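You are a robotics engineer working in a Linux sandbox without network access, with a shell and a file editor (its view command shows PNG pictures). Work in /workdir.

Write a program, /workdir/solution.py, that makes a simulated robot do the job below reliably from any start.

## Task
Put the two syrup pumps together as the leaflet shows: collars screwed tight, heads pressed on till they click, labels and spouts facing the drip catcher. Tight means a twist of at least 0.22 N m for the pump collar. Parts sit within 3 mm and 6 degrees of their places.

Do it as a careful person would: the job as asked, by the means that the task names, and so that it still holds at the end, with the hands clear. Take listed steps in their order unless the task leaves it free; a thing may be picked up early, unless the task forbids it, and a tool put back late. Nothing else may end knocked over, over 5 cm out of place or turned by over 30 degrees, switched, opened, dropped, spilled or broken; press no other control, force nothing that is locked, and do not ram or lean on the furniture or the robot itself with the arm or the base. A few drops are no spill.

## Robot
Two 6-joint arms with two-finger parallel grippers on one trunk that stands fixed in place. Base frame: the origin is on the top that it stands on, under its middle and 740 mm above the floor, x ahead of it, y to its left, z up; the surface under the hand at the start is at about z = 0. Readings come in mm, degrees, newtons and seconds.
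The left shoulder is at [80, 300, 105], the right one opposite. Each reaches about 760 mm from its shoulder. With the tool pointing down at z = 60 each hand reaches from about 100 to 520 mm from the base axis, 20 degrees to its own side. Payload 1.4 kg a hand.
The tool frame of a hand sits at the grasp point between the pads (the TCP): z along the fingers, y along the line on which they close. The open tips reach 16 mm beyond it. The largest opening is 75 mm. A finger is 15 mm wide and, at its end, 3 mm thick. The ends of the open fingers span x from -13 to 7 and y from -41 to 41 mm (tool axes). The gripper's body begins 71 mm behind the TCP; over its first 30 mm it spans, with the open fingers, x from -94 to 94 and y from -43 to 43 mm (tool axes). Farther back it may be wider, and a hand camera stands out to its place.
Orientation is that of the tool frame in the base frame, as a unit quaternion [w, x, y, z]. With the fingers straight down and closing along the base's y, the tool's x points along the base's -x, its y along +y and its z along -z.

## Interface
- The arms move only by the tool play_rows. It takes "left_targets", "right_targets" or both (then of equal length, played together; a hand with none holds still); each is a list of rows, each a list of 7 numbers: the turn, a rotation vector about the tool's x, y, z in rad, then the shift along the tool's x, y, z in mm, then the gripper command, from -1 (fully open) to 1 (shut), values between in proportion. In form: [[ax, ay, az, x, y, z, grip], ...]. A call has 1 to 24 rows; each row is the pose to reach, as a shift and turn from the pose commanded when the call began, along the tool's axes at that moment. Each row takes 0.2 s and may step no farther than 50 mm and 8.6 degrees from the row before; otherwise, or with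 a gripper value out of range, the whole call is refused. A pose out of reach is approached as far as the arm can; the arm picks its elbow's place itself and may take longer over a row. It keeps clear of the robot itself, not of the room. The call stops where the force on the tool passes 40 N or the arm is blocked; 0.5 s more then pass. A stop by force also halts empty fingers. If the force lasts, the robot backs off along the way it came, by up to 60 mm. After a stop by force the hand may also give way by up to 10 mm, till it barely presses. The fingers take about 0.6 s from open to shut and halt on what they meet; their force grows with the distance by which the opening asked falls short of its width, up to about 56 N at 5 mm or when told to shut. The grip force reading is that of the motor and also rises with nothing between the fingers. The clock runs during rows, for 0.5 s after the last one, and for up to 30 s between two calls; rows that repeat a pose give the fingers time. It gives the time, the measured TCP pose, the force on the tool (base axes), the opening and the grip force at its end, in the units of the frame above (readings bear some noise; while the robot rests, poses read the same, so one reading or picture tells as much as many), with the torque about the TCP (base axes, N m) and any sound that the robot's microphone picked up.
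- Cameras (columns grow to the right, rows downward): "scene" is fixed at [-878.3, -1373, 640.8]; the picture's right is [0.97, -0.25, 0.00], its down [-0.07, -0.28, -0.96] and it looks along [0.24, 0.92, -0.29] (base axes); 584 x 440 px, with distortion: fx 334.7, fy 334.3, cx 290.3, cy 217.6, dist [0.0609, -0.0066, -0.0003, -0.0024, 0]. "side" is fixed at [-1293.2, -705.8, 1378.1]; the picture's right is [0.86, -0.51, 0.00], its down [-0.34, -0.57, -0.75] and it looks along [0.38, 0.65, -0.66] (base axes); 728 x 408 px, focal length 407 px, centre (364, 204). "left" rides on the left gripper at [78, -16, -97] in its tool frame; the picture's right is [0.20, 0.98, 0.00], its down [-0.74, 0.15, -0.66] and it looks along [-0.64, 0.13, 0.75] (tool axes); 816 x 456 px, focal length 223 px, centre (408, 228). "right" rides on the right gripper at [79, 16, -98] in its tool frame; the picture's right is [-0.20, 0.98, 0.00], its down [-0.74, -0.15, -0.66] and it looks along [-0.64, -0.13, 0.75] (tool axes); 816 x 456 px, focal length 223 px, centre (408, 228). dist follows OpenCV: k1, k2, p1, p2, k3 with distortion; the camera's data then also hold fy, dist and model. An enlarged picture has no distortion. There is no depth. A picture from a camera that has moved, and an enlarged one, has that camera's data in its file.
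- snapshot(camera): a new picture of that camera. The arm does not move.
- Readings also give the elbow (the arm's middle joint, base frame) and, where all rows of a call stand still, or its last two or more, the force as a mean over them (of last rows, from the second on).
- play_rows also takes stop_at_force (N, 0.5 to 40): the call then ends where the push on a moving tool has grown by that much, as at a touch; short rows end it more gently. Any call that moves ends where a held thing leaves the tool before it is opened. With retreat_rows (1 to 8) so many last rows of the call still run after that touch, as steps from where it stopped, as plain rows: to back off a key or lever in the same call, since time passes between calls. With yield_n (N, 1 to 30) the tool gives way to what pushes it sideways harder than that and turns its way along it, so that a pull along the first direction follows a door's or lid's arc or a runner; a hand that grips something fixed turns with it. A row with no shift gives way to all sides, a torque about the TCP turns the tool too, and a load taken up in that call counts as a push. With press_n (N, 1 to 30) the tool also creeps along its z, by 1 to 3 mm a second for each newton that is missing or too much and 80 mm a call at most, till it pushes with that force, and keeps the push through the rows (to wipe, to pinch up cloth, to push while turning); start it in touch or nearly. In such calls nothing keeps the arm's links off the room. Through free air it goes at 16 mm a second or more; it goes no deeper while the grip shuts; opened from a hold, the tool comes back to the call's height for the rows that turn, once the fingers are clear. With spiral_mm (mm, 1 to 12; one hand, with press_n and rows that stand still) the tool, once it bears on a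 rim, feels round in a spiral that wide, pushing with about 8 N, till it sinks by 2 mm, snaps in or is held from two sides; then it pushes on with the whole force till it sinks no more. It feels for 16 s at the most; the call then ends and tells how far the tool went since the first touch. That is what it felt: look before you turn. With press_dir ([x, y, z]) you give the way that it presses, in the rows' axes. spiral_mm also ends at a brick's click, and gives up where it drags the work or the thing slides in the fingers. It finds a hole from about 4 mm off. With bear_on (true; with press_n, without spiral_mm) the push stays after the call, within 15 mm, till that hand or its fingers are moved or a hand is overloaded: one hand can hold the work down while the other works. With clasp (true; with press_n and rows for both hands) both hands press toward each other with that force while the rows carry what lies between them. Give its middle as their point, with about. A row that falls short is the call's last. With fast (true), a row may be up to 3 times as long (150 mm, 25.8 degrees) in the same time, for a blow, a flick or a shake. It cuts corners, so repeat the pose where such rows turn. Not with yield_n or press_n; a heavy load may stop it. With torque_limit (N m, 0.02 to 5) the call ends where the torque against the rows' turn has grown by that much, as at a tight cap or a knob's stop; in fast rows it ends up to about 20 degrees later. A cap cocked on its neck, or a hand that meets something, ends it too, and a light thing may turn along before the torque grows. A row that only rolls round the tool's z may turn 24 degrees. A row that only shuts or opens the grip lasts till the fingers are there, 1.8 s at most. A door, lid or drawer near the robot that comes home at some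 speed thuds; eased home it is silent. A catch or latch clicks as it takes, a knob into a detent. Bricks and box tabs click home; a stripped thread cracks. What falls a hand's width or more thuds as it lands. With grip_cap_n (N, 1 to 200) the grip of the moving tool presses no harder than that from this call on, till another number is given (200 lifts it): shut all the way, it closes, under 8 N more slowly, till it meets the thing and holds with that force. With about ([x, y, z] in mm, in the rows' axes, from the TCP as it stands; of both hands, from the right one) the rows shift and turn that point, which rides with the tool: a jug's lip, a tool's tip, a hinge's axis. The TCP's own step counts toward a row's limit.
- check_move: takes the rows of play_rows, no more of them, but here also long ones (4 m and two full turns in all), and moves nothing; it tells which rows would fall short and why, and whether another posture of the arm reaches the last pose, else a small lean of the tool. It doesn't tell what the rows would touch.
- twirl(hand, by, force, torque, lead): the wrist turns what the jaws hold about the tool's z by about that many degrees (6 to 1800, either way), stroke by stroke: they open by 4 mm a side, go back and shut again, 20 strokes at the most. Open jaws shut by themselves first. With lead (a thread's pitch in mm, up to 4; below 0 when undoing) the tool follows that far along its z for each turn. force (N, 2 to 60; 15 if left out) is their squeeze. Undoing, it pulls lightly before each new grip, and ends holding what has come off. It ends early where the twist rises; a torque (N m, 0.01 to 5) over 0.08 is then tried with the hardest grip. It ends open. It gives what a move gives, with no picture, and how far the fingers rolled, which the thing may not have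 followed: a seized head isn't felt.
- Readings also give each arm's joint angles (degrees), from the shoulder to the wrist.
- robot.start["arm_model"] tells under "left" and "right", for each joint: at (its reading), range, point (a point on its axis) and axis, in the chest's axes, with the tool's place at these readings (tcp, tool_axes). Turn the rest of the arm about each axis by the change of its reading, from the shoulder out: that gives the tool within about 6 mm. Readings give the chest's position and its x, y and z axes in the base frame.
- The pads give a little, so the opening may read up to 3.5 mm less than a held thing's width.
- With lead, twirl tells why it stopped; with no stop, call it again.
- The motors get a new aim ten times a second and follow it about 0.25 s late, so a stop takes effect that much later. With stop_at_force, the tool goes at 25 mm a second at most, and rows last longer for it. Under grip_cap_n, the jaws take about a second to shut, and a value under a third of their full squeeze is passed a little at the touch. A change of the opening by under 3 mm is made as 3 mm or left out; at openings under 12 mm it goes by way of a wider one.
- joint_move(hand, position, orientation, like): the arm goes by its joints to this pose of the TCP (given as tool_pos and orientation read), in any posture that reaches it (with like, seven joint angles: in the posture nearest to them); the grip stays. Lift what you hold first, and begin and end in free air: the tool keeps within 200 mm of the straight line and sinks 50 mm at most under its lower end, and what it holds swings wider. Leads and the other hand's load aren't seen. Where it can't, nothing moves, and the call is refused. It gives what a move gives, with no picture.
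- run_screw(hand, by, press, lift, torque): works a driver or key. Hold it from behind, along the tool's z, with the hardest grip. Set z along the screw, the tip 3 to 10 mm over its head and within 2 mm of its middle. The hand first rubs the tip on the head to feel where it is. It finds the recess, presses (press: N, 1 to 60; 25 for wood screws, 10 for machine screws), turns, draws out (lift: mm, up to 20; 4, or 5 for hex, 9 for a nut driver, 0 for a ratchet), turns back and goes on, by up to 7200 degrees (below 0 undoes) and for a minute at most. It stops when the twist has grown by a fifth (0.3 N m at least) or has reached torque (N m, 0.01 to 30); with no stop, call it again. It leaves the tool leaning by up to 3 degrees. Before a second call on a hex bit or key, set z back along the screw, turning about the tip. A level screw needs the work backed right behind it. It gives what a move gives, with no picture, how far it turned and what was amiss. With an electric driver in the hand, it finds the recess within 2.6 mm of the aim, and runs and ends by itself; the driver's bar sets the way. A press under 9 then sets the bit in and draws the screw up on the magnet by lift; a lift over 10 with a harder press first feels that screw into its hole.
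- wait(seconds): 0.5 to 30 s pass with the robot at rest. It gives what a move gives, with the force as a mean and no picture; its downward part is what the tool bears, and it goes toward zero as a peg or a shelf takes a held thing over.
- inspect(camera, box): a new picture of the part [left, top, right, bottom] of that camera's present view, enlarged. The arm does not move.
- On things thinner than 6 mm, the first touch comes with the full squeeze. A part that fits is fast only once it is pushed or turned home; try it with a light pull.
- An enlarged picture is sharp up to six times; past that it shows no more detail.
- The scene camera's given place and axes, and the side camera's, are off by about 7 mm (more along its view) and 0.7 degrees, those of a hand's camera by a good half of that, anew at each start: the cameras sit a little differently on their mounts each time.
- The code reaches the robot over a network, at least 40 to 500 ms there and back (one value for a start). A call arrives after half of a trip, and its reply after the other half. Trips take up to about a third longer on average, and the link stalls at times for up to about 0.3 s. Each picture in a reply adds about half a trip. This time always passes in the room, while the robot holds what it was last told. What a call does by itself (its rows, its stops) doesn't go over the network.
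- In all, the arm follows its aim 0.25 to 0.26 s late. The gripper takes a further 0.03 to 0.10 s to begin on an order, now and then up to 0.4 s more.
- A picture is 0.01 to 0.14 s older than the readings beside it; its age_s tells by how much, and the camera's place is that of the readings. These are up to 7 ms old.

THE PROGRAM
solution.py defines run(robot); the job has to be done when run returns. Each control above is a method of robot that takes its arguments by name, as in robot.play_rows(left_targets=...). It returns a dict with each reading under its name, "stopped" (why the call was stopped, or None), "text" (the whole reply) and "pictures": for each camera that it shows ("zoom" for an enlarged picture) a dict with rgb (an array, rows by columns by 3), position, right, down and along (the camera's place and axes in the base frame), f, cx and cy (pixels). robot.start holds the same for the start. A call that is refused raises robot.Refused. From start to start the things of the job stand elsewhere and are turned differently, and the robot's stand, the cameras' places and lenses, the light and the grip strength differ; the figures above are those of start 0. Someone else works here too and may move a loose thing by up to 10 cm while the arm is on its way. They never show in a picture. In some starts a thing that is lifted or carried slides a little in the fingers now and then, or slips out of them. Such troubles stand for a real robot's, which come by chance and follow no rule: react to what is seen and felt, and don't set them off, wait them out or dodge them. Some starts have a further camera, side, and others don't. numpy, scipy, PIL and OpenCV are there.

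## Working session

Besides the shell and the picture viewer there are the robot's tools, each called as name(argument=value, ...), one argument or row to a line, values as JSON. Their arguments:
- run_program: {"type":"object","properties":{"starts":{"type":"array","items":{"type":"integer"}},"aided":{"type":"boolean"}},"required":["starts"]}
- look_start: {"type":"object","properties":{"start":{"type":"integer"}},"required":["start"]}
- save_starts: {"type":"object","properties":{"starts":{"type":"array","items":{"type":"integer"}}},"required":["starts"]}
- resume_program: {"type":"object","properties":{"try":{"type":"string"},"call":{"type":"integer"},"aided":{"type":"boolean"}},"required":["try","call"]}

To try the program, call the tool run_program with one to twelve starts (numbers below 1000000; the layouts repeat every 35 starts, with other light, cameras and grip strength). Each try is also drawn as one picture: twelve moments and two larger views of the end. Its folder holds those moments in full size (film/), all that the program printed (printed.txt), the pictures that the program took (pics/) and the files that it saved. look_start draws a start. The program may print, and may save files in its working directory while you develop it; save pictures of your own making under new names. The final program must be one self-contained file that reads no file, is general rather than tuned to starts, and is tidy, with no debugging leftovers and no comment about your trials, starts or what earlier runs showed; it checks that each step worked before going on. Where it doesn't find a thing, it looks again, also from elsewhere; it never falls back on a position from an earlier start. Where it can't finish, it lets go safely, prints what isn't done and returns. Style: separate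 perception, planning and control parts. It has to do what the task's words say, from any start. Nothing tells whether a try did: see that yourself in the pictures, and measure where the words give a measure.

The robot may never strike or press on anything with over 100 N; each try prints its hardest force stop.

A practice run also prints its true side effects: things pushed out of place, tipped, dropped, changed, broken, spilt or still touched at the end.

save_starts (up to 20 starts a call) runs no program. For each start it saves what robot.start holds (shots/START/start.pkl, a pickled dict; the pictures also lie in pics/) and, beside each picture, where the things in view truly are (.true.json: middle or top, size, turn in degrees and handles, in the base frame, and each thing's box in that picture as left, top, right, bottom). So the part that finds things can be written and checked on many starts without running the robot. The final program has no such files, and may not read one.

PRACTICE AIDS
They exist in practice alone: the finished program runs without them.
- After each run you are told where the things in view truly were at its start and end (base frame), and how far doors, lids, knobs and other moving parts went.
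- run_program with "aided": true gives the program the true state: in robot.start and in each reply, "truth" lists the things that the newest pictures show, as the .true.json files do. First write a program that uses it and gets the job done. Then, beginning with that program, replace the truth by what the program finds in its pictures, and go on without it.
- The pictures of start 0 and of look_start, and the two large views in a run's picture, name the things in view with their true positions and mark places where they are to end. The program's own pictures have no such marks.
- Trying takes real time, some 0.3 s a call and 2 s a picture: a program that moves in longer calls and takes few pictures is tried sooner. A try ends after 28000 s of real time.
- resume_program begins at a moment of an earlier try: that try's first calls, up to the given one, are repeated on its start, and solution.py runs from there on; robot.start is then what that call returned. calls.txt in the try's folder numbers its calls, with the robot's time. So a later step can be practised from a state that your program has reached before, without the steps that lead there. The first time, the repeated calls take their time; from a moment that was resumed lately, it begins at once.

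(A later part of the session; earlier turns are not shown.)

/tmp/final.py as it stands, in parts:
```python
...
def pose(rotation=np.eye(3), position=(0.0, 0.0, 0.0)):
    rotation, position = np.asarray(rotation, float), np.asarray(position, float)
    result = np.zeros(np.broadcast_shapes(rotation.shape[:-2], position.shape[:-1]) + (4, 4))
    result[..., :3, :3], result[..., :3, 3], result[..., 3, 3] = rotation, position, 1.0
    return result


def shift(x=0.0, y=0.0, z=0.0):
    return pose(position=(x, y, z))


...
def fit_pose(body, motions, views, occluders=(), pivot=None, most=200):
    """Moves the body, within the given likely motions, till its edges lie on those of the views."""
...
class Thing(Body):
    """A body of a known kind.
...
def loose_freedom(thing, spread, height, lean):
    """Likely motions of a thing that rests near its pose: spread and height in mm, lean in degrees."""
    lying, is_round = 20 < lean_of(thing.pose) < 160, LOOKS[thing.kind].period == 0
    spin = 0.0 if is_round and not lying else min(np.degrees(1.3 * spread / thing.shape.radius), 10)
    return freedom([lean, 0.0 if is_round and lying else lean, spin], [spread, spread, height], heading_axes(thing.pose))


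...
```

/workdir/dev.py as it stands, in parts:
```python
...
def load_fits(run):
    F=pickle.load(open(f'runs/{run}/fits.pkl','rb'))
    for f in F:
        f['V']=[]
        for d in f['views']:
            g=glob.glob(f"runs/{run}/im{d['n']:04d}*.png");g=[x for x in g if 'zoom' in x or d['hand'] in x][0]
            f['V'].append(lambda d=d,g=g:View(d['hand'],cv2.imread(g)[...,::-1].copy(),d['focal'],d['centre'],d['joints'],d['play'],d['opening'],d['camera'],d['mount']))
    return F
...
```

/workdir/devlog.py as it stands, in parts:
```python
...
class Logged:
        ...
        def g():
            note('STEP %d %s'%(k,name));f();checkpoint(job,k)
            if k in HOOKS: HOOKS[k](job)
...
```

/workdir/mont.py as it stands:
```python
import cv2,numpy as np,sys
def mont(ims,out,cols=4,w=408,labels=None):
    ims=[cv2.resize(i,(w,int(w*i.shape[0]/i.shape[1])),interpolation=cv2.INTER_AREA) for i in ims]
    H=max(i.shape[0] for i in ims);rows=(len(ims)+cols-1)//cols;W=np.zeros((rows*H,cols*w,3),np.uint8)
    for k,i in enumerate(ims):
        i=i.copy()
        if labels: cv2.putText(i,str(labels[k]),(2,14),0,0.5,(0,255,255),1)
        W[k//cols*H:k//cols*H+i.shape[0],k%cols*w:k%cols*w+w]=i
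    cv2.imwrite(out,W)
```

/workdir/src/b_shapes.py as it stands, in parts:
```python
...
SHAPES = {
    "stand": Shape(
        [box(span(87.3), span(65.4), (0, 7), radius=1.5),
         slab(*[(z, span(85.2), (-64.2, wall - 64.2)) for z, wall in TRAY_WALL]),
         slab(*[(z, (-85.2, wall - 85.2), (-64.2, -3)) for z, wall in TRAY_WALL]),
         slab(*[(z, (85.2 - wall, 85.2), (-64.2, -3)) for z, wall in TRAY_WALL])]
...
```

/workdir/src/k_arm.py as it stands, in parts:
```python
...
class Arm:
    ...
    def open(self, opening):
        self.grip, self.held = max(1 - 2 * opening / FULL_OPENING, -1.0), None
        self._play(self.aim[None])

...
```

```bash
cd /workdir && cat src/g_paths.py && cat src/k_arm.py
```

```text
# ======================================================================================
# Planning: clearance and paths
# ======================================================================================

CRUISE_HEIGHT, CARRY_HEIGHT, PATH_MARGIN = 155.0, 20.0, 18.0
JOINT_WEIGHTS = np.array([1.0, 1.0, 1.0, 0.6, 0.5, 0.4])
LINK_SHARES = ((0.6, 0.8, 1.0), (1.0,), (0.2, 0.4, 0.6, 0.8), (0.0, 0.5, 1.0), (0.5, 1.0))
PARKED = np.array([-50.0, -28.0, 75.0, 55.0, 90.0, 0.0])
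PARKED_ARMS = {hand: arm_bodies(hand, PARKED, tool_pose(hand, PARKED), FULL_OPENING) for hand in HANDS}


@lru_cache(maxsize=None)
def hand_points(opening):
    """Points that cover the hand, in the tool frame, and the room to leave around each."""
    fingers = np.vstack([apply(body.pose, FINGER.solids[0].surface(9.0)) for body in finger_bodies(np.eye(4), opening)])
    tips = np.vstack([apply(body.pose, FINGER.solids[0].surface(4.0)) for body in finger_bodies(np.eye(4), opening)])
    points = np.vstack([tips[tips[:, 2] > -2], fingers[fingers[:, 2] <= -2], PALM.surface[::4], HAND_CAMERA.surface[::6]])
    return points, np.clip(-points[:, 2] / 20 - 1, 0, 5)


def from_segment(points, start, end):
    offsets, way = points - start, np.subtract(end, start)
    return norm(offsets - np.clip((offsets * way).sum(-1) / (way * way).sum(-1), 0, 1)[..., None] * way)


def from_arm_feet(points):
    """How far points are from the room that the robot keeps free around the feet of its arms."""
    local = np.stack([points[..., 0], np.abs(points[..., 1]), points[..., 2]], -1) - arm_base("left") * (1, 1, 0)
    return np.minimum(from_segment(local, (0, -68, 24), (0, 68, 24)) - 52, from_segment(local, UP * 30, UP * 119) - 62)


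@dataclass
class Space:
    """Where one arm may move, with its jaws at some opening and perhaps a load (posed in the tool frame).

    The room in which the other arm parks is always kept free.
    """
    model: ArmModel
    obstacles: list
    opening: float
    load: Body = None
    floor: float = 0.0
    keep_level: bool = False

    def postures(self, tools):
        """Joint readings for the tool poses; NaN where the arm can't take them with some reserve."""
        joints = self.model.motor_angles(tools)
        return np.where((joint_margin(joints) > 1.5)[..., None] & (joints[..., 2:3] > 24), joints, np.nan)

    @cached_property
    def _points(self):
        """Points that cover the hand with its load, in the tool frame, and the room to leave around each."""
        points, room = hand_points(round(self.opening))
        carried = apply(self.load.pose, self.load.shape.surface[::3]) if self.load else np.zeros((0, 3))
        return np.vstack([points, carried]), np.concatenate([room, np.zeros(len(carried))])

    def _parts(self, joints):
        """The hand with its load, and the links, each as points per posture and the room they need."""
        points, room = self._points
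        tools, frames = self.model.tool(joints), link_frames(self.model.hand, joints)
        links = [(frame[:, :3, 3] + frame[:, :3, 2] * length * share, radius)
                 for frame, length, radius, shares in zip(frames, LINK_LENGTHS, LINK_RADII, LINK_SHARES) for share in shares]
        return [(points @ tools[:, :3, :3].transpose(0, 2, 1) + tools[:, None, :3, 3], room),
                (np.stack([link[0] for link in links], 1), np.array([link[1] for link in links]))]

    def _own_clearance(self, joints):
        """How far postures keep from those that the robot refuses as being too near to itself."""
        pivots, _, tools = arm_frames(self.model.hand, joints)
        foot, shoulder, elbow, _, wrist, _ = np.moveaxis(pivots[:, :, None], 1, 0)
        points, hand = self._points[0], hand_points(round(self.opening))[0]
        whole, fingers, camera = (part @ tools[:, :3, :3].transpose(0, 2, 1) + tools[:, None, :3, 3] for part in (
            points[(points[:, 0] < 20) | (points[:, 2] > -80)][::3], hand[hand[:, 2] > -70][::2],
            np.array([[87, -16 * SIDE[self.model.hand], -114]])))
        gaps = [((wrist - foot) * unit(shoulder - foot)).sum(-1) - 40, from_arm_feet(fingers), from_arm_feet(camera) - 15]
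        return np.hstack(gaps + [from_segment(part, shoulder, elbow) - 60 for part in (whole, camera)]).min(1)

    def survey(self, joints, enough=25.0):
        """For postures (N, 6): the least distance to anything, up to enough, and the lowest height."""
        parts = self._parts(joints)
        lowest = np.min([(points[..., 2] - room).min(1) for points, room in parts], 0)
        least = np.minimum(np.minimum(lowest - self.floor, enough), self._own_clearance(joints))
        for points, room in parts:
            low, high = points.min(1) - room.max() - enough, points.max(1) + room.max() + enough
            for body in self.obstacles + PARKED_ARMS[OTHER[self.model.hand]]:
                body_low, body_high = body.bounds
                rows = np.flatnonzero(((low < body_high) & (high > body_low)).all(1))
                reach = (room + enough)[:, None]
                row, column = np.nonzero(((points[rows] > body_low - reach) & (points[rows] < body_high + reach)).all(-1))
                if len(row):
                    np.minimum.at(least, rows[row], body.distance(points[rows[row], column]) - room[column])
        return least, lowest

    def clearance(self, joints, enough=25.0):
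        """Least distance to anything for postures of any batch shape; -99 where there is no posture."""
        valid = np.isfinite(joints).all(-1)
        least = np.full(valid.shape, -99.0)
        if valid.any():
            least[valid] = self.survey(joints[valid], enough)[0]
        return least

    def _levelled(self, joints, level_tool):
        """The postures changed so that the load is as upright as at the given tool pose."""
        tools = self.model.tool(joints)
        leaning = tools[:, :3, :3] @ level_tool[2, :3]
        righting = Rotation.from_rotvec(unit(np.cross(leaning, UP)) * np.arccos(np.clip(leaning[:, 2:], -1, 1)))
        return self.model.motor_angles(pose(righting.as_matrix() @ tools[:, :3, :3], tools[:, :3, 3]))

    def _leg(self, start, end):
        """Postures on the direct way between two."""
        path = np.linspace(start, end, int(np.abs((end - start) * JOINT_WEIGHTS).max() / 2.2) + 3)
        if self.keep_level:
            path[1:-1] = self._levelled(path[1:-1], self.model.tool(start))
        return path

    def _stops(self, start, goal, count):
        """Postures to pass through: straight up and back from both ends, and scattered above the way between."""
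        share = np.clip(RANDOM.uniform(-0.2, 1.2, (count, 1)), 0, 1)
        stops = start + (goal - start) * share + RANDOM.normal(size=(count, 6)) * RANDOM.uniform(0, 30, (count, 1))
        stops[:, 1] -= RANDOM.uniform(0, 45, count)
        if self.keep_level:
            stops = self._levelled(stops, self.model.tool(start))
        exits = [moved(tool @ shift(z=-back * way), (0, 0, up * way)) for tool in self.model.tool(np.array([start, goal]))
                 for back, up in ((0, 1), (0.6, 0.6), (1, 0)) for way in (30, 70, 120, 180)]
        stops = np.vstack([self.model.motor_angles(np.array(exits)), stops])
        return stops[(joint_margin(stops) > 3) & (stops[:, 2] > 20)]

    def _rule(self, ends, margin, height):
        """A test for postures that keep the margin and the height, as far as the way's two ends allow."""
        places, (end_least, end_lowest) = self.model.tool(ends)[:, :3, 3], self.survey(ends)

        def allowed(joints):
            least, lowest = self.survey(joints)
            gone = norm(self.model.tool(joints)[:, None, :3, 3] - places)
            return ((least >= np.minimum((end_least - 1.5 + 0.12 * gone).min(1), margin))
                    & (lowest >= np.minimum((end_lowest - 30 + 0.6 * gone).min(1), height)))
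        return allowed

    def _search(self, stops, allowed):
        """A short path of allowed legs from the first stop to the second, or None."""
        @lru_cache(maxsize=None)
        def passable(first, second):
            leg = self._leg(stops[first], stops[second])
            return joint_margin(leg[1:-1]).min() > 0.5 and np.abs(np.diff(leg, axis=0)).max() < 12 and allowed(leg).all()

        lengths = norm((stops[:, None] - stops) * JOINT_WEIGHTS)
        lengths += lengths ** 2 / 40 + 2
        for _ in range(60):
            onward, chain = dijkstra(lengths, indices=1, return_predecessors=True)[1], [0]
            while chain[-1] > 1 or len(chain) == 1:
                chain.append(onward[chain[-1]])
            if chain[-1] < 0:
                return None
            blocked = [leg for leg in zip(chain, chain[1:]) if not passable(*leg)]
            for first, second in blocked:
                lengths[first, second] = lengths[second, first] = 0
            if not blocked:
                path = [stops[0]]
                while len(chain) > 1:
                    skip = next(k for k in range(len(chain) - 1, 0, -1) if passable(chain[0], chain[k]))
                    path, chain = [*path, *self._leg(stops[chain[0]], stops[chain[skip]])[1:]], chain[skip:]
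        return None

    def route(self, start, goal):
        """Postures that lead clear of everything from start to goal, or None."""
        ends = np.array([start, goal])
        heights = (CARRY_HEIGHT, CARRY_HEIGHT) if self.load else (CRUISE_HEIGHT, 60.0)
        for margin, height, count in zip((PATH_MARGIN, PATH_MARGIN, 8.0), (*heights, 0.0), (120, 300, 900)):
            allowed, stops = self._rule(ends, margin, height), self._stops(start, goal, count)
            path = self._search(ends, allowed)
            if path is None:
                path = self._search(np.vstack([ends, stops[allowed(stops)]]), allowed)
            if path is not None:
                return path
        return None
# ======================================================================================
# Control: moving an arm and taking pictures
# ======================================================================================


class Setback(Exception):
    """A step didn't go as planned; the text says how."""


class Unreachable(Setback):
    """A motion wasn't begun, for want of a way to its end."""


class HeldUp(Setback):
    """A motion was ended on its way."""


class Mislaid(Setback):
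    """A thing isn't where it was taken to be."""

    def __init__(self, thing, text):
        super().__init__(text)
        self.thing = thing


class Arm:
    """One arm: its latest readings, what it holds, and motions given as true poses of the tool.

    aim is the pose last commanded. The joints are soft, so fine motions command them a little
    beyond their goal (lead), and how far they stay behind their aim tells how hard they press.
    load is the pose of the held thing in the tool frame, twist the torque on the tool about the vertical.
    """

    def __init__(self, robot, model):
        self.robot, self.model, self.hand = robot, model, model.hand
        self.grip, self.play, self.joints, self.lead = -1.0, 0.0, None, np.zeros(6)
        self.held, self.load, self.hold, self.clicked = None, None, None, False
        self._read(robot.start)
        self.aim = self.reading

    def _read(self, reply, passed=()):
        w, x, y, z = reply[f"{self.hand}_orientation"]
        self.reading = pose(Rotation.from_quat([x, y, z, w]).as_matrix(), reply[f"{self.hand}_tool_pos"])
        before, self.joints = self.joints, joint_angles(self.hand, self.reading)
        if not np.isfinite(self.joints).all():
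            self.joints = np.delete(reply[f"{self.hand}_joint angles"], 2)
        if before is not None:
            for swing in np.diff([before[0], *passed, self.joints[0]]):
                self.play = float(np.clip(self.play - swing / 0.12, -1, 1))
        self.opening, self.twist = reply[f"{self.hand}_opening"], reply[f"{self.hand}_wrist_torque"][2]
        self.clicked |= any(sound in str(reply.get("heard")) for sound in ("click", "snap"))
        if self.held:
            self.held.pose = self.tool @ self.load

    @property
    def tool(self):
        return self.model.tool(self.joints, self.play)

    @property
    def eye(self):
        return apply(self.tool, self.model.mount()[:3, 3])

    def is_at(self, joints):
        return np.abs(self.joints - joints).max() < 5

    def bodies(self):
        return arm_bodies(self.hand, self.joints, self.tool, self.opening)

    def force(self):
        """The force at the pads that best explains how far the joints stay behind their aim."""
        lag = np.nan_to_num(joint_angles(self.hand, self.aim) - self.joints)
        give = levers(self.hand, self.joints, PAD)[:, :3] / JOINT_STIFFNESS[:, None]
        return np.linalg.lstsq(give / JOINT_STICKING[:, None], lag / JOINT_STICKING, rcond=None)[0]

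    def _call(self, control, **arguments):
        try:
            return control(**arguments)
        except self.robot.Refused as refusal:
            raise Setback(f"the robot refused a call: {refusal}") from refusal

    def _play(self, readings, **options):
        """Plays one call through tool poses as the motors read them."""
        steps = inverse(self.aim) @ readings
        rows = np.column_stack([np.radians(rotation_vector(steps[:, :3, :3])), steps[:, :3, 3],
                                np.full(len(steps), self.grip)])
        reply = self._call(self.robot.play_rows, **{f"{self.hand}_targets": rows.tolist()}, **options)
        swings = joint_angles(self.hand, readings)[:, 0]
        self._read(reply, [] if reply["stopped"] else swings[np.abs(swings - swings[-1]) > 0.5])
        short = "out of reach" in reply["text"] and norm(difference(readings[-1], self.reading) * (3, 3, 3, 1, 1, 1)) > 6
        self.aim = self.reading if reply["stopped"] or short else readings[-1]
        if self.held and (self.opening < self.hold.width - 6 or "left the tool" in (reply["stopped"] or "")):
            thing, self.held = self.held, None
            raise Mislaid(thing, f"the {thing.kind} slipped out of the fingers")
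        if reply["stopped"] or short:
            raise HeldUp(f"the {self.hand} arm was held up: {reply['stopped'] or 'a pose was out of reach'}")

    def _trace(self, path, step, rest=1):
        """Commands the postures of a path, in rows of at most step mm, and rests for some rows."""
        poses = np.concatenate([self.aim[None], tool_pose(self.hand, np.asarray(path))])
        gaps = difference(poses[1:], poses[:-1])
        effort = np.maximum(norm(gaps[:, :3]) / min(step / 2, 7.8), norm(gaps[:, 3:]) / step) + 1e-6
        effort = np.concatenate([[0], np.cumsum(effort)])
        marks = np.linspace(0, effort[-1], int(effort[-1]) + 2)[1:]
        index = np.clip(np.searchsorted(effort, marks) - 1, 0, len(gaps) - 1)
        rows = [blend(poses[k], poses[k + 1], (mark - effort[k]) / (effort[k + 1] - effort[k]))
                for k, mark in zip(index, marks)]
        for part in np.array_split(np.array(rows + rows[-1:] * rest), (len(rows) + rest - 1) // 24 + 1):
            self._play(part)

    def follow(self, path):
        """Travels through free air along a path of postures, and backs off along it if it is held up."""
        self.lead = np.zeros(6)
        try:
            self._trace(path[1:], 22.0 if self.held else 36.0, rest=2)
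        except HeldUp:
            reached = np.argmin(norm((path - self.joints) * JOINT_WEIGHTS))
            self._trace(path[reached::-1][:12], 15.0)
            raise

    def _postures(self, tools):
        path = self.model.motor_angles(tools, self.play)
        if joint_margin(path).min() < -0.5:
            raise Unreachable(f"the {self.hand} arm can't reach the pose")
        return path

    def through(self, tools, step=12.0, force=(0.0, 0.0, 0.0), point=PAD):
        """Moves through poses, and leans on the joints so that they exert a force at a point of the tool."""
        leaning = levers(self.hand, self.joints, point)[:, :3] @ force / JOINT_STIFFNESS
        self._trace(self._postures(tools) + self.lead + leaning, step, rest=2)

    def line(self, tool, step=12.0):
        self.through(blend(self.tool, tool, np.linspace(0, 1, 7)[1:]), step)

    def steer(self, tool, gain=0.7):
        """Adds to the lead what the tool falls short of a pose."""
        self.lead = np.clip(self.lead + gain * (self._postures(tool) - self._postures(self.tool)), -2.5, 2.5)

    def level_with(self, tool):
        """A pose moved to the tool's present height."""
        return moved(tool, (0, 0, self.tool[2, 3] - tool[2, 3]))

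    def miss(self, tool, point=PAD):
        """How far a point of the tool, and what is near it, is from where a pose would put it."""
        error = difference(tool @ shift(*point), self.tool @ shift(*point))
        return np.hypot(norm(error[3:]), np.radians(norm(error[:3])) * 30)

    def settle(self, tool, tolerance=1.0, point=PAD):
        """Brings the tool, in free air, as near to a pose as the joints' friction allows."""
        if self.miss(tool) > 3:
            self.line(tool)
        for _ in range(5):
            if self.miss(tool, point) < tolerance:
                break
            self.steer(tool)
            self.through(tool[None])

    def lower(self, tool, push=3.0, steered=np.inf, step=3.0, point=PAD):
        """Lowers the tool to a pose below it, or till a push doesn't get it further; returns the height still to go.

        It is steered sideways as long as it is higher than steered above that pose.
        """
        asked = left = self.tool[2, 3] - tool[2, 3]
        pushing = 0.0
        while left > 0.4 and pushing <= push:
            if left > steered and not pushing:
                self.steer(self.level_with(tool))
            asked = left - 2.5 if pushing else max(asked - min(step, max(left, 1.5)), left - step - 2.5)
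            self.through(moved(tool, (0, 0, asked))[None], 8.0, (0, 0, -pushing), point)
            before, left = left, self.tool[2, 3] - tool[2, 3]
            note('  lower left %.1f asked %.1f push %.1f side %s strain %s' % (left, asked, pushing, (self.tool - tool)[:2, 3], self.force()))
            pushing = pushing + 1.5 if before - left < 0.9 and left - asked > 1.5 else max(pushing - 1.5, 0.0)
        return left

    def wiggle(self, radius=4.0):
        """Circles and rocks the tool a little, while it goes on pressing."""
        angles = np.linspace(0, 4 * np.pi, 17)[1:]
        sizes = radius * np.sin(angles / 4)[:, None] ** 0.5
        offsets = np.zeros((len(angles), 6))
        offsets[:, 2:5] = np.column_stack([0.4 * np.sin(1.5 * angles), np.cos(angles), np.sin(angles)])
        aims = np.array([displaced(self.aim, self.aim[:3, 3], offset) for offset in offsets * np.nan_to_num(sizes)])
        self._play(np.concatenate([aims, [self.aim] * 2]))

    def relax(self):
        """Takes back whatever the arm presses with."""
        self.lead = np.zeros(6)
        self._trace(self.joints[None], 8.0)

    def open(self, opening):
        self.grip, self.held = max(1 - 2 * opening / FULL_OPENING, -1.0), None
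        self._play(self.aim[None])

    def shut(self, force):
        self.grip = 1.0
        self._play(self.aim[None], grip_cap_n=force)

    def view(self, box=None):
        """A picture of the hand camera: the whole of it, or a box enlarged."""
        if box is None:
            picture = self._call(self.robot.snapshot, camera=self.hand)["pictures"][self.hand]
        else:
            picture = self._call(self.robot.inspect, camera=self.hand, box=box.tolist())["pictures"]["zoom"]
        axes = np.column_stack([picture["right"], picture["down"], picture["along"]])
        camera = pose(Rotation.from_matrix(axes).as_matrix(), picture["position"])
        joints = joint_angles(self.hand, camera @ inverse(CAMERA_MOUNT[self.hand]))
        return View(self.hand, np.ascontiguousarray(picture["rgb"], np.uint8), picture["f"],
                    np.array([picture["cx"], picture["cy"]]) - 0.5, joints, self.play, self.opening,
                    self.model.camera(joints, self.play), self.model.mount())
```

```bash
cd /workdir && cat devlog.py && cat show.py && cat stale.py && cat edge.py && ls runs | tail -40 && ls runs/035_start117 | head -20 && grep -n "catcher" src/b_shapes.py src/e_finding.py && grep -n "CATCHER" src/*.py
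```

```text
# ---------------------------------------------------------------- dev only
import pickle as _pk, time as _tm, traceback as _tb, base64 as _b64
np.set_printoptions(precision=1,suppress=True,linewidth=170)
_T=[0];_R=[None];_N=[]
class Logged:
    def __init__(s,robot,n=0):
        s._r=robot;s.start=robot.start;s.Refused=robot.Refused;s.log=[];s.n=n;s._rec('start',{},robot.start);_R[0]=s
    def _rec(s,name,kw,r):
        d={k:v for k,v in r.items() if k!='pictures'};d['pictures']={}
        for c,p in r.get('pictures',{}).items():
            d['pictures'][c]={k:v for k,v in p.items() if k!='rgb'}
            cv2.imwrite(f'im{s.n:04d}{c}.png',p['rgb'][...,::-1])
        s.log.append((s.n,name,kw,d));s.n+=1;s.last=r;_T[0]=r.get('time',_T[0])
        for l in r.get('text','').split('\n'):
            if any(w in l.lower() for w in('sound','click','thud','crack','heard','microphone')): note('SOUND '+l[:150])
    def __getattr__(s,name):
        def call(**kw):
            r=getattr(s._r,name)(**kw);s._rec(name,kw,r);return r
        return call
    def save(s): _pk.dump(s.log,open('log.pkl','wb'));_pk.dump(_N,open('fits.pkl','wb'))
def _vd(v):
    n=[e[0] for e in _R[0].log if e[3]['pictures']][-1] if not hasattr(v,'n') else v.n
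    return dict(n=n,hand=v.hand,focal=v.focal,centre=v.centre,joints=v.joints,play=v.play,opening=v.opening,camera=v.camera,mount=v.mount)
_view=Arm.view
def _numbered(self,box=None):
    v=_view(self,box);v.n=_R[0].n-1;return v
Arm.view=_numbered
def note(text,thing=None,fit=None,views=(),others=(),axes=None):
    R=_R[0]
    if R is None: return
    if fit is not None:
        d=difference(pose(fit.pose[:3,:3],apply(fit.pose,thing.shape.middle)),pose(thing.pose[:3,:3],thing.middle))
        if axes is not None: d=np.r_[d[:3]@axes[:3,:3],d[3:]@axes[:3,:3]]
        _N.append(dict(text=text,kind=thing.kind,before=thing.pose.copy(),pose=fit.pose,support=fit.support,views=[_vd(v) for v in views],others=[(o.kind,o.pose.copy()) for o in others if hasattr(o,'kind')]))
        text='#%d %s %s s%.2f n%d d%s at %s'%(len(_N)-1,text,thing.kind,fit.support,fit.seen,d,fit.pose[:3,3])
    open('notes.txt','a').write('%d t%.0f %s\n'%(R.n-1,_T[0],text))
def checkpoint(job,name):
    rig=job.rig;S=rig.scene;T=S.things+S.lost
    st=dict(n=_R[0].n-1,models={h:m.values for h,m in rig.models.items()},things=[(t.kind,t.pose,t.fitted) for t in T],labels=[t.label_known for t in T],lost=len(S.lost),heights=np.int8(S.clutter.shape.heights),extent=S.extent,
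        pumps=[({r:T.index(t) for r,t in p.parts.items()},p.heights,p.clicked) for p in job.pumps],
        arms={h:dict(joints=a.joints,opening=a.opening,hold=a.hold and a.hold.__dict__,grip=a.grip,play=a.play,aim=a.aim,lead=a.lead,load=a.load,held=T.index(a.held) if a.held else None) for h,a in rig.arms.items()},name=name)
    _pk.dump(st,open(f'state_{name}.pkl','wb'));note('CHECKPOINT %s'%name);_R[0].save()
def restore(job,st):
    rig=job.rig;S=rig.scene
    for h,v in st['models'].items(): rig.models[h].values=v
    T=[Thing(SHAPES[k],p,k,f,l) for (k,p,f),l in zip(st['things'],st['labels'])];S.things,S.lost=T[:len(T)-st['lost']],T[len(T)-st['lost']:];S.clutter=Body(Relief(np.float64(st['heights']),2*CELL),shift(*WORK_AREA[0]));S.extent=st['extent']
    for p,(parts,heights,clicked) in zip(job.pumps,st['pumps']): p.parts,p.heights,p.clicked={r:T[i] for r,i in parts.items()},heights,clicked
    for h,d in st['arms'].items():
        a=rig.arms[h];a.grip,a.play,a.aim,a.lead,a.load=d['grip'],d['play'],d['aim'],d['lead'],d['load'];a.hold=d['hold'] and Hold(**d['hold']);a.held=None if d['held'] is None else T[d['held']]
HOOKS={}
def run(robot):
    st=_pk.loads(_b64.b64decode(STATE)) if 'STATE' in globals() else None
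    R=Logged(robot,st['n'] if st else 0);job=Job(R);steps=job.steps();first=0
    if st: restore(job,st);first=st['name']+1
    def wrapped(k,name,f):
        def g():
            note('STEP %d %s'%(k,name));f();checkpoint(job,k)
            if k in HOOKS: HOOKS[k](job)
        return name,g
    job.steps=lambda:[wrapped(k,*s) for k,s in enumerate(steps)][first:globals().get('LAST',99)+1]
    try:
        if 'first' in HOOKS: HOOKS['first'](job)
        job.run()
    except Exception as e:
        note(_tb.format_exc());print('CRASH',repr(e)[:200])
    finally:
        note('cpu %.0f'%_tm.process_time());R.save()
# show.py run item...   item: #fit or picture number ; options w= c=
exec(open('dev.py').read())
run=sys.argv[1];o=dict(w=560,c=3);ims=[];F=None
for a in sys.argv[2:]:
    if '=' in a: o[a[0]]=int(a[2:]);continue
    r=run
    if ':' in a: r,a=a.split(':');F=None
    if a[0]=='f': F=F or load_fits(r);im=fit_image(F[int(a[1:])])
    else: im=cv2.convertScaleAbs(cv2.imread(sorted(glob.glob(f'runs/{r}/im{int(a):04d}*.png'))[-1]),alpha=1.5)
    cv2.putText(im,a,(8,30),0,1,(0,0,255),2);ims.append(im)
    if r!=run: F=None
sheet(ims,o['c'],o['w'])
exec(open('dev.py').read())
import collections
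rng=np.random.default_rng(1);R=collections.defaultdict(list)
for d in sorted(glob.glob('runs/027_*'))[::2]+sorted(glob.glob('runs/035_*'))[1::3]:
    F=load_fits(d[5:]);done=set()
    for f in F:
        if f['text']!='measure' or f['kind'] in done or f['support']<0.6 or f['kind']=='spring': continue
        done.add(f['kind']);V=[g() for g in f['V']]
        T=Thing(SHAPES[f['kind']],f['pose'],f['kind']);O=[Thing(SHAPES[k],p,k) for k,p in f['others']]
        for dist in (12,20,30,45,60):
            for ax in (0,1,2):
                w=T.pose[:3,ax]*(1,1,0)
                if norm(w)<0.7: continue
                for s in (1,-1):
                    G=replace(T,pose=moved(T.pose,unit(w)*s*dist));fits=[]
                    for L in (1,2.5):
                        fits.append(fit_pose(G,loose_freedom(G,3*L,2*L**.5,(2 if T.kind in('barrel','plunger') else .4)*L),V,O))
                        if fits[0].support>GOOD_SUPPORT: break
                    b=max(fits,key=lambda x:x.support)
                    if norm(apply(b.pose,T.shape.middle)-T.middle)>5 and b.seen>60: R[T.kind.split()[-1],dist].append(round(b.support,2))
for k,v in sorted(R.items()): print(k,len(v),'shown',sum(x>FAIR_SUPPORT for x in v),sorted(v)[-5:])
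import pickle,numpy as np,glob,json,sys
np.set_printoptions(precision=0,suppress=True,linewidth=200)
from scipy.spatial.transform import Rotation as R
def cover(k):
    for f in glob.glob(f'shots/{k}/pics/*.true.json'):
        for t in json.load(open(f))['things']:
            if t['name']=='rice box cover': return t['centre']
for d in sum((sorted(glob.glob(f'runs/{r}_*')) for r in sys.argv[1:]),[]):
    k=int(d.split('start')[1])%35;c=cover(k)
    if c is None: continue
    L=pickle.load(open(d+'/log.pkl','rb'));prev=L[0][3];P=[]
    for n,name,kw,r in L[1:]:
        if name!='play_rows': continue
        h='left' if 'left_targets' in kw else 'right';rows=np.array(kw[h+'_targets'])
        if rows[0,6]>0.9 and 5<prev[h+'_opening'] and abs(prev[h+'_opening']-r[h+'_opening'])<20:
            w,x,y,z=prev[h+'_orientation'];P+=[(n,*p) for p in R.from_quat([x,y,z,w]).apply(rows[:,3:6])+prev[h+'_tool_pos']]
        prev=r
    P=np.array(P);e=c[1]+1000-P[:,2];near=P[:,1]-(c[0]-413)
    ex=pickle.load(open(d+'/state_0.pkl','rb'))['extent']
    print(d[-3:],'edge y',c[1]+1000,'extent',ex.ravel(),'min gap %.0f z %.0f, rows<100: %d'%(e.min(),P[e.argmin(),3],(e<100).sum()),'| near %.0f z %.0f rows<100: %d'%(near.min(),P[near.argmin(),3],(near<100).sum()))
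024_start82
025_start84
025_start85
025_start86
025_start87
026_start70
026_start73
026_start76
026_start77
026_start80
026_start81
027_start105
027_start106
027_start107
027_start108
027_start109
027_start110
027_start111
027_start112
027_start113
027_start114
027_start115
027_start116
028_start108
029_start108
030_start108
031_start107
032_start107
033_start107
034_start107
035_start117
035_start118
035_start119
035_start120
035_start121
035_start122
035_start123
035_start124
035_start140
035_start150
calls.txt
film
film.png
fits.pkl
im0000left.png
im0000right.png
im0000scene.png
im0000side.png
im0004left.png
im0006left.png
im0008left.png
im0010left.png
im0013left.png
im0015left.png
im0017left.png
im0019left.png
im0023right.png
im0025right.png
im0027right.png
im0029right.png
src/b_shapes.py:235:    "catcher": Shape([box(span(79.3), span(26.5), (0, 16.4), radius=2)],
src/e_finding.py:31:    "catcher": Look(1, GREY, 180, 0.62),
src/b_shapes.py:214:SPRING_TOP, PLUNGER_TOP, COLLAR_TOP, HEAD_TOP, CATCHER_TOP = 30.0, 75.0, 31.0, 27.0, 17.0
src/o_job.py:14:CATCHER_OFFSET = 19.0
src/o_job.py:117:            if abs(x) < 4 and abs(y) < 4 and local.bounds[1][2] < STAND_FLOOR + CATCHER_TOP + 3.2:
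src/o_job.py:136:        on_rim = shift(0, TRAY_Y - CATCHER_OFFSET, TRAY_RIM)
```

```bash
cd /workdir && cat lab.py | head -60; cat edit.py; df -h /workdir | tail -1
```

```text
exec(open('dev.py').read())
rows=[]
for run in RUNS:
    V,M=calibrated(run);S=load_scene(run);G,T=aligned_truth(run)
    for jar in S.of(*JARS):
        tb=[b for k,b in T if k==jar.kind][0]
        k=int(np.round(wrap(yaw_of(tb.pose)-yaw_of(jar.pose))/90));jar.pose=jar.pose@pose(turn(2,90*k))
        votes=label_votes(jar,V,S.others(jar));print(run,jar.kind,votes.T.ravel(),label_side(votes))
        ims=[]
        for side in range(4):
            fr=jar.pose@pose(turn(2,90*side));c=apply(fr,(0,-28,75));best=[]
            for v in V:
                f=-fr[:3,1]@unit(v.eye-c);px,d=v.project(c)
                if f>0.15 and v.inside(px,d,8) and not any(o.hides(c[None],v.eye,3)[0] for o in (*v.own_hand(),*v.robot,*S.others(jar))): best.append((f*v.focal/d,v))
            best=[b[1] for b in sorted(best,key=lambda b:-b[0])[:1]]
            for j in range(1):
                ims.append(rectify(best[j],apply(fr,(0,-28,0)),fr[:3,0],fr[:3,2],(-30,30),(35,115),1.5,1000,1.4) if j<len(best) else np.zeros((120,90,3),np.uint8))
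        rows.append(np.hstack(ims+[np.full((120,8,3),255,np.uint8)]))
grid(rows,4)
def sub(p,*pairs):
    p='/workdir/src/'+p;s=open(p).read()
    for a,b in zip(pairs[::2],pairs[1::2]):
        assert s.count(a)==1,(p,a[:60],s.count(a));s=s.replace(a,b)
    open(p,'w').write(s)
def between(p,a,b,new):
    p='/workdir/src/'+p;s=open(p).read();i=s.index(a);j=s.index(b,i) if b else len(s);open(p,'w').write(s[:i]+new+s[j:])
/dev/vda        252G   17G   66G  20% /
```

```bash
cd /workdir && sed -n 233,240p src/b_shapes.py; grep -n "catcher" runs/035_start117/notes.txt | head -40 | cut -c1-170; cat > riv.py <<'E'
exec(open('dev.py').read())
import time
for d in sorted(glob.glob('runs/035_*'))+sorted(glob.glob('runs/027_*'))[::2]:
    F=load_fits(d[5:]);out=[]
    for i,f in enumerate(F):
        if f['text']!='measure' or f['kind']!='catcher': continue
        V=[g() for g in f['V']]
        T=Thing(SHAPES[f['kind']],f['pose'],f['kind']);O=[Thing(SHAPES[k],p,k) for k,p in f['others']]
        t=time.process_time();rs=[]
        for k in range(-8,9):
            if k:
                G=replace(T,pose=T.pose@shift(12*k));r=fit_pose(G,loose_freedom(G,3,2,.4),V,O);rs.append((r.support*(r.seen>60),k,r.seen))
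        b=max(rs);out.append('#%d %.2f>%+.2f(%d,n%d)'%(i,f['support'],b[0]-f['support'],b[1],b[2]))
    print(d[-3:],' '.join(out),'%.1fs'%(time.process_time()-t),flush=True)
E
OMP_NUM_THREADS=1 python3 riv.py
```

```text
         for x in (-SOCKET_X, SOCKET_X)],
        [patch((x - 23, SOCKET_Y - 33, 28.8), (46, 0, 0), (0, 0, 12)) for x in (-SOCKET_X, SOCKET_X)]),
    "catcher": Shape([box(span(79.3), span(26.5), (0, 16.4), radius=2)],
                     marks=[np.array([[x - 2.6, y, 16.7], [x + 2.6, y, 16.7]])
                            for x in np.linspace(-69.4, 69.4, 16) for y in (-22.3, 22.3)]
                     + [np.array([[x, -22, 16.7], [x, 22, 16.7]]) for x in (-72, 72)]),
    "brown jar": JAR,
    "honey jar": JAR,
9:40 t89 found catcher s1.27 lean 1 at [183.8  90.5   8.8]
24:40 t89 STEP 1 put the drip catcher in its tray
25:40 t89 catcher at 12.1 -157.3 top 18.0 yaw -105.4
26:40 t89 move catcher left tilt 10 final True
27:43 t126 #0 measure catcher s0.48 n191 d[-0.1 -0.2  0.  -1.1 -3.7 -0.4] at [182.7  86.9  -0.4]
28:43 t126 #1 measure catcher s0.37 n191 d[-0.4 -1.5 -0.1  4.3 -5.5  0.2] at [188.3  85.1   0.2]
29:46 t130 #2 measure catcher s0.42 n192 d[-0.1 -0.3 -0.1  0.  -0.1  0. ] at [182.8  86.7  -0.4]
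30:46 t130 #3 measure catcher s0.42 n192 d[-0.4 -0.9 -0.2  0.3 -0.2  0.4] at [183.1  86.6  -0. ]
32:52 t139 #4 held catcher s0.46 n177 d[-0.3  0.3 -0.8  0.4 -0.1  0.1] at [182.3  89.3  19.3]
33:52 t139 #5 held catcher s0.45 n177 d[-0.6  0.2 -0.9  0.4 -0.   0.2] at [182.4  89.4  19.2]
34:52 t139 #6 held catcher s0.43 n179 d[-0.9  1.3 -0.8  0.7 -0.2  3.1] at [182.4  89.3  16.3]
35:52 t139 #7 held catcher s0.34 n227 d[ -1.5 -10.4  -0.9   1.    0.4  15. ] at [186.1  89.1   4.7]
36:52 t139 #8 held catcher s0.41 n225 d[ 2.9 -8.2 -1.2  1.2 -3.6 24.5] at [185.9  84.6  -4.8]
37:52 t139 #9 held catcher s0.39 n221 d[ 2.6 10.3 -0.8  8.9 -3.6 30. ] at [177.2  87.4 -11.6]
38:52 t139 #10 held catcher s0.46 n176 d[-1.   0.2 -0.8  0.4  0.1  0.2] at [182.4  89.5  19.2]
39:54 t144 #11 held catcher s0.40 n178 d[ 0.1 -0.5  0.2 -0.3 -0.1 -0.3] at [320.2  97.8  38. ]
40:54 t144 #12 held catcher s0.38 n176 d[-0.2  0.3  0.  -0.1  0.   0.4] at [320.4  98.   37.3]
41:54 t144 #13 held catcher s0.38 n174 d[-1.  -0.1  0.4 -0.3  0.3  1.6] at [320.8  97.5  36.2]
42:54 t144 #14 held catcher s0.32 n242 d[-0.5 -9.7 -0.1  0.6  0.3 15.1] at [320.7  94.6  22.8]
43:54 t144 #15 held catcher s0.42 n243 d[ 0.4  7.9  0.1  7.2 -0.8 22.4] at [319.8 102.3  14.4]
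44:54 t144 #16 held catcher s0.41 n188 d[ 1.1  4.3  0.3  5.  -1.4 34.7] at [319.   97.4   2.6]
45:54 t144 #17 held catcher s0.49 n173 d[ 2.9 23.5  1.1  7.5 -0.1 -2.5] at [320.2 109.3  39.5]
47:61 t153 #19 held catcher s0.50 n178 d[-0.8  4.7 -0.1  1.6  0.1 -0.5] at [320.8 102.2  34.1]
48:61 t153 #20 held catcher s0.51 n178 d[-1.8  4.7  0.5  1.7  0.2 -0.1] at [321.  102.   33.7]
49:61 t153 #21 held catcher s0.51 n171 d[-1.8  1.8 -0.   4.4 -0.6  4.2] at [320.5 101.4  28.6]
50:61 t153 #22 held catcher s0.41 n225 d[-1.9 -1.2 -1.2  6.6 -1.7 13.9] at [319.7  97.4  19.3]
51:61 t153 #23 held catcher s0.45 n210 d[-2.4 -9.8 -0.5  6.4 -1.3 26.2] at [320.7  89.    9.5]
52:61 t153 #24 held catcher s0.45 n221 d[-1.6  1.1  0.1 14.5 -1.7 29.3] at [320.5  95.5   2.1]
53:61 t153 #25 held catcher s0.54 n178 d[-0.9 -4.  -0.9 -4.  -0.1 -0. ] at [320.4  96.   36.9]
60:76 t175 catcher at 0.0 -19.1 top 31.3 yaw -180.0
81:104 t218 #29 measure catcher s0.43 n232 d[ 1.2 -0.6  1.2 -4.6 -0.5 -2.7] at [336.2  98.7   5. ]
82:104 t218 #30 measure catcher s0.50 n292 d[ 0.3 -5.2  0.7 -7.8  6.7  2.7] at [333.7 105.8  10.4]
83:104 t218 catcher at -6.5 -7.9 top 30.1 yaw 0.7
99:127 t254 #33 measure catcher s0.44 n252 d[ 1.2 -0.9  0.4 -4.9  0.5 -1.5] at [336.4  99.8   5.9]
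100:127 t254 #34 measure catcher s0.53 n289 d[ 3.7 -1.5  0.6 -8.1  0.4  1.1] at [333.3 100.1   8.6]
101:127 t254 catcher at -0.2 -8.1 top 31.4 yaw 0.6
117:150 t289 #37 measure catcher s0.48 n217 d[ 0.2 -2.2  3.4 -1.4  2.1 -0.9] at [339.7 100.9   6.3]
118:150 t289 #38 measure catcher s0.43 n239 d[ 1.8 -1.8  1.4 -4.6  2.6  1.6] at [336.4 101.7   8.8]
119:150 t289 SETBACK the catcher doesn't drop into its trayTraceback (most recent call last):
126:  File "solution.py", line 2847, in fit_catcher
117 #0 0.48>+0.39(5,n222) #1 0.37>+0.45(5,n220) #2 0.42>+0.35(4,n226) #3 0.42>+0.32(5,n224) #29 0.43>+0.10(-4,n151) #30 0.50>+0.14(-5,n244) #33 0.44>+0.20(-5,n262) #34 0.53>+0.16(-5,n265) #37 0.48>+0.10(-5,n250) #38 0.43>+0.18(-5,n252) 0.7s
118 #0 0.79>-0.11(7,n189) #1 0.03>+0.02(-8,n207) #2 0.03>+0.02(-8,n207) #3 0.72>-0.03(6,n180) #4 0.75>-0.02(-3,n174) #5 0.71>-0.07(-2,n187) #26 0.63>-0.04(-7,n236) 0.7s
119 #0 0.76>-0.09(3,n175) #1 0.72>-0.00(3,n168) #27 0.68>-0.04(-3,n199) 0.8s
120 #0 0.75>-0.06(-1,n234) #1 0.72>-0.03(-3,n170) #27 0.63>-0.05(-1,n180) 0.7s
121 #0 0.77>-0.04(3,n174) #1 0.73>-0.00(1,n222) #17 0.68>-0.08(3,n193) 0.7s
122 #0 0.83>-0.11(-1,n226) #1 0.81>-0.08(-1,n222) #9 0.80>-0.12(2,n228) 0.7s
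123 #0 0.74>-0.10(1,n189) #1 0.72>-0.06(2,n187) #36 0.74>-0.07(4,n161) #37 0.70>-0.00(-6,n224) #38 0.71>+0.00(-4,n166) #47 0.66>-0.05(-3,n201) 0.7s
124 #0 0.80>-0.10(3,n176) #1 0.76>-0.03(2,n184) #17 0.71>-0.04(-1,n200) 0.7s
140 #0 0.83>-0.07(-6,n156) #1 0.79>-0.07(-3,n215) #9 0.69>-0.05(7,n233) 0.7s
150 #0 0.74>-0.10(-3,n208) #1 0.70>-0.04(2,n180) #27 0.61>-0.04(1,n221) 0.7s
105 #0 0.77>-0.02(3,n158) #1 0.80>-0.11(3,n155) #9 0.66>-0.07(-7,n223) 0.7s
107 #0 0.76>-0.07(3,n224) #1 0.77>-0.11(1,n168) #15 0.72>-0.05(1,n200) 0.7s
109 #0 0.80>-0.05(-4,n159) #1 0.78>-0.04(-2,n182) #9 0.80>-0.07(4,n191) 0.6s
111 #0 0.74>-0.09(3,n176) #1 0.71>+0.00(3,n171) #27 0.68>-0.04(1,n214) 0.7s
113 #0 0.78>-0.10(3,n178) #1 0.74>-0.05(3,n175) #22 0.67>+0.02(1,n200) 0.6s
115 #0 0.75>-0.10(-5,n139) #1 0.70>-0.03(3,n168) #22 0.71>-0.02(-1,n209) 0.7s
```

```bash
cd /workdir && grep -h "catcher at" runs/035_*/notes.txt runs/027_*/notes.txt | grep -v found | awk '$8<28.5' | cut -c1-80 | awk '$8>20' | head -30; grep -n "move barrel\|SETBACK\|held barrel\|measure barrel" runs/035_start124/notes.txt | head -30 | cut -c1-150; OMP_NUM_THREADS=1 python3 edge.py 035 027
```

```text
150 t289 catcher at -2.1 -1.5 top 24.7 yaw 3.4
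124 t226 catcher at 0.5 -0.0 top 25.4 yaw -0.1
101 t198 catcher at -1.0 0.1 top 25.5 yaw 0.1
99 t189 catcher at -0.1 0.8 top 24.9 yaw 0.0
105 t198 catcher at 1.0 0.9 top 27.2 yaw 0.4
93 t175 catcher at 0.4 1.4 top 25.8 yaw 0.2
148 t257 catcher at -0.2 1.2 top 25.3 yaw -0.0
95 t205 catcher at -0.9 1.2 top 25.1 yaw -0.1
104 t236 catcher at 0.4 0.1 top 27.0 yaw -0.3
98 t198 catcher at -1.1 0.2 top 26.0 yaw 0.0
105 t204 catcher at 0.2 0.2 top 25.6 yaw -0.0
110 t212 catcher at 0.0 1.4 top 26.3 yaw 0.0
111 t216 catcher at -0.1 0.7 top 26.5 yaw -0.0
106 t224 catcher at 0.6 -0.3 top 25.6 yaw -0.1
98 t182 catcher at 1.0 1.1 top 25.0 yaw 0.2
99 t183 catcher at 0.4 1.0 top 25.4 yaw 0.1
111 t237 catcher at -0.6 1.6 top 25.7 yaw -0.1
107 t195 catcher at 0.7 1.7 top 24.9 yaw 0.4
96 t195 catcher at -0.1 1.0 top 25.4 yaw 0.3
102 t218 catcher at 0.3 1.3 top 26.0 yaw 0.0
94 t188 catcher at -0.6 -0.8 top 26.4 yaw -0.1
122 t282 catcher at -0.0 0.0 top 25.4 yaw -0.2
155:231 t416 move barrel right tilt 130 final False
156:234 t435 #39 measure barrel s0.82 n162 d[ 0.3 -0.  -0.3 -1.7 -0.7 -1.8] at [ 595.9 -122.8    3.7]
157:238 t441 #40 measure barrel s0.85 n155 d[ 0.  -0.  -0.1  0.6 -1.  -0.5] at [ 596.3 -123.8    3.1]
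159:242 t447 #41 held barrel s0.81 n134 d[0.6 0.3 0.8 0.9 1.  0.1] at [ 595.1 -124.1   21.3]
160:244 t451 #42 held barrel s0.79 n134 d[-0.1  0.1 -0.1 -0.2 -0.3 -0.5] at [ 427.4 -178.8   30. ]
167:258 t471 #43 measure barrel s0.87 n165 d[ 0.4 -0.  -1.4  3.1 -0.3 -0.8] at [ 429.7 -180.3    4.5]
168:258 t471 move barrel right tilt 95 final True
169:261 t476 #44 measure barrel s0.82 n160 d[-0.   0.  -0.   0.6  0.6  0. ] at [ 430.2 -179.7    4.6]
170:264 t480 #45 measure barrel s0.78 n156 d[-0.1  0.   0.1 -0.3  0.3 -0. ] at [ 430.  -179.4    4.6]
172:272 t493 #46 held barrel s0.72 n136 d[ 0.1 -0.   0.5 -1.3  1.1  0.2] at [ 427.1 -179.1   25.3]
173:274 t499 #47 held barrel s0.73 n136 d[-0.  -0.1 -0.1  0.9 -0.3  0.1] at [448.9 147.1 155.3]
176:282 t509 #50 held barrel s0.76 n136 d[-0.   0.1  0.   0.3 -0.2 -0.2] at [447.2 149.4 151.7]
219:328 t575 #53 measure barrel s0.80 n55 d[ 0.1 -0.4 -0.  -0.7 -0.1 -0.9] at [447.1 150.   22.5]
223:328 t575 move barrel left tilt 90 final True
224:333 t590 #54 measure barrel s0.86 n161 d[ 0.1 -0.   0.1 -0.6  0.1 -0.6] at [254.4 445.1  11.1]
225:336 t594 #55 measure barrel s0.81 n156 d[ 0.2 -0.1 -0.1  0.3 -0.1 -0.2] at [254.6 445.   10.7]
227:345 t607 #56 held barrel s0.80 n142 d[-0.  -0.6  0.1  0.1  0.1 -0.6] at [254.4 445.3  34.9]
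228:346 t610 SETBACK the barrel slipped out of the fingers~~~~^^^^^^^^^^^^^^^^^^^^^^^^^^^^^^^^^^^
248:359 t639 #57 measure barrel s0.30 n185 d[ 0.1  0.2  0.4  4.4  0.4 -0.5] at [178.4 687.1  -4. ]
249:359 t639 #58 measure barrel s0.31 n195 d[-2.1 -3.2  6.5 -3.7  5.6 -2.9] at [167.9 685.6 -11. ]
250:361 t643 #59 measure barrel s0.28 n217 d[-0.3 -0.5 -1.3 -5.8  1.2  1.4] at [169.4 689.4  -3. ]
251:361 t643 #60 measure barrel s0.26 n212 d[-0.1 -0.1 -5.4  9.7  1.5 -0.7] at [187.5 693.5  -4.6]
254:363 t656 #61 measure barrel s0.35 n181 d[-0.8 -1.1 -0.5 -0.9 -1.7 -0.2] at [431.  572.8   6.1]
255:363 t656 #62 measure barrel s0.39 n172 d[-1.1 -1.5 -9.3 -3.5 -0.8 -1.4] at [421.7 565.9   5.4]
256:365 t658 #63 measure barrel s0.37 n187 d[-0.5 -0.6 -2.9  0.1  0.9 -0.3] at [430.3 573.2   5.3]
257:365 t658 #64 measure barrel s0.32 n208 d[ 1.8  2.5  5.7  0.2 -9.2  0.6] at [435.9 571.3   1.7]
260:366 t658 #65 measure barrel s0.37 n213 d[-0.4 -0.9  0.4  0.1  1.5  0.4] at [451.4 602.5  -8.2]
261:366 t658 #66 measure barrel s0.40 n215 d[ 1.5  3.1  5.2  1.6  3.6 -2. ] at [453.4 610.2 -15.4]
262:368 t671 #67 measure barrel s0.29 n153 d[0.3 0.6 2.  0.8 0.3 1.9] at [452.3 603.1  -8.5]
263:368 t671 #68 measure barrel s0.29 n164 d[-1.9 -3.8  5.1  9.2 -1.9  1.9] at [463.5 603.5  -3.1]
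117 edge y 550.0 extent [ 120. -272.  520.  482.] min gap 69 z 34, rows<100: 44 | near 171 z 105 rows<100: 0
119 edge y 600.0 extent [ 120. -148.  520.  444.] min gap 117 z 78, rows<100: 0 | near 110 z 41 rows<100: 0
121 edge y 750.0 extent [120.  -4. 520. 629.] min gap 115 z 89, rows<100: 0 | near 136 z 115 rows<100: 0
122 edge y 650.0 extent [ 120. -155.  520.  516.] min gap 130 z 35, rows<100: 0 | near 107 z 33 rows<100: 0
123 edge y 550.0 extent [ 120. -369.  520.  497.] min gap 68 z 28, rows<100: 8 | near 169 z 30 rows<100: 0
124 edge y 550.0 extent [ 120. -221.  520.  498.] min gap 19 z 30, rows<100: 55 | near 113 z 28 rows<100: 0
140 edge y 500.0 extent [ 120. -314.  520.  279.] min gap 205 z 114, rows<100: 0 | near 58 z 59 rows<100: 9
150 edge y 550.0 extent [ 120. -221.  520.  465.] min gap 75 z 27, rows<100: 15 | near 126 z 36 rows<100: 0
105 edge y 500.0 extent [ 120. -317.  520.  282.] min gap 205 z 114, rows<100: 0 | near 58 z 59 rows<100: 9
108 edge y 450.0 extent [ 120. -249.  520.  333.] min gap 132 z 63, rows<100: 0 | near 139 z 35 rows<100: 0
109 edge y 850.0 extent [120.   0. 520. 736.] min gap 102 z 27, rows<100: 0 | near 84 z 38 rows<100: 7
110 edge y 650.0 extent [120. -95. 520. 594.] min gap 54 z 39, rows<100: 56 | near 124 z 116 rows<100: 0
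112 edge y 600.0 extent [ 120. -215.  520.  518.] min gap 61 z 29, rows<100: 20 | near 134 z 59 rows<100: 0
113 edge y 650.0 extent [ 120. -153.  520.  561.] min gap 90 z 36, rows<100: 6 | near 100 z 32 rows<100: 0
115 edge y 550.0 extent [ 120. -219.  520.  464.] min gap 92 z 27, rows<100: 6 | near 124 z 35 rows<100: 0
116 edge y 650.0 extent [ 120. -139.  520.  549.] min gap 65 z 34, rows<100: 9 | near 134 z 31 rows<100: 0
```

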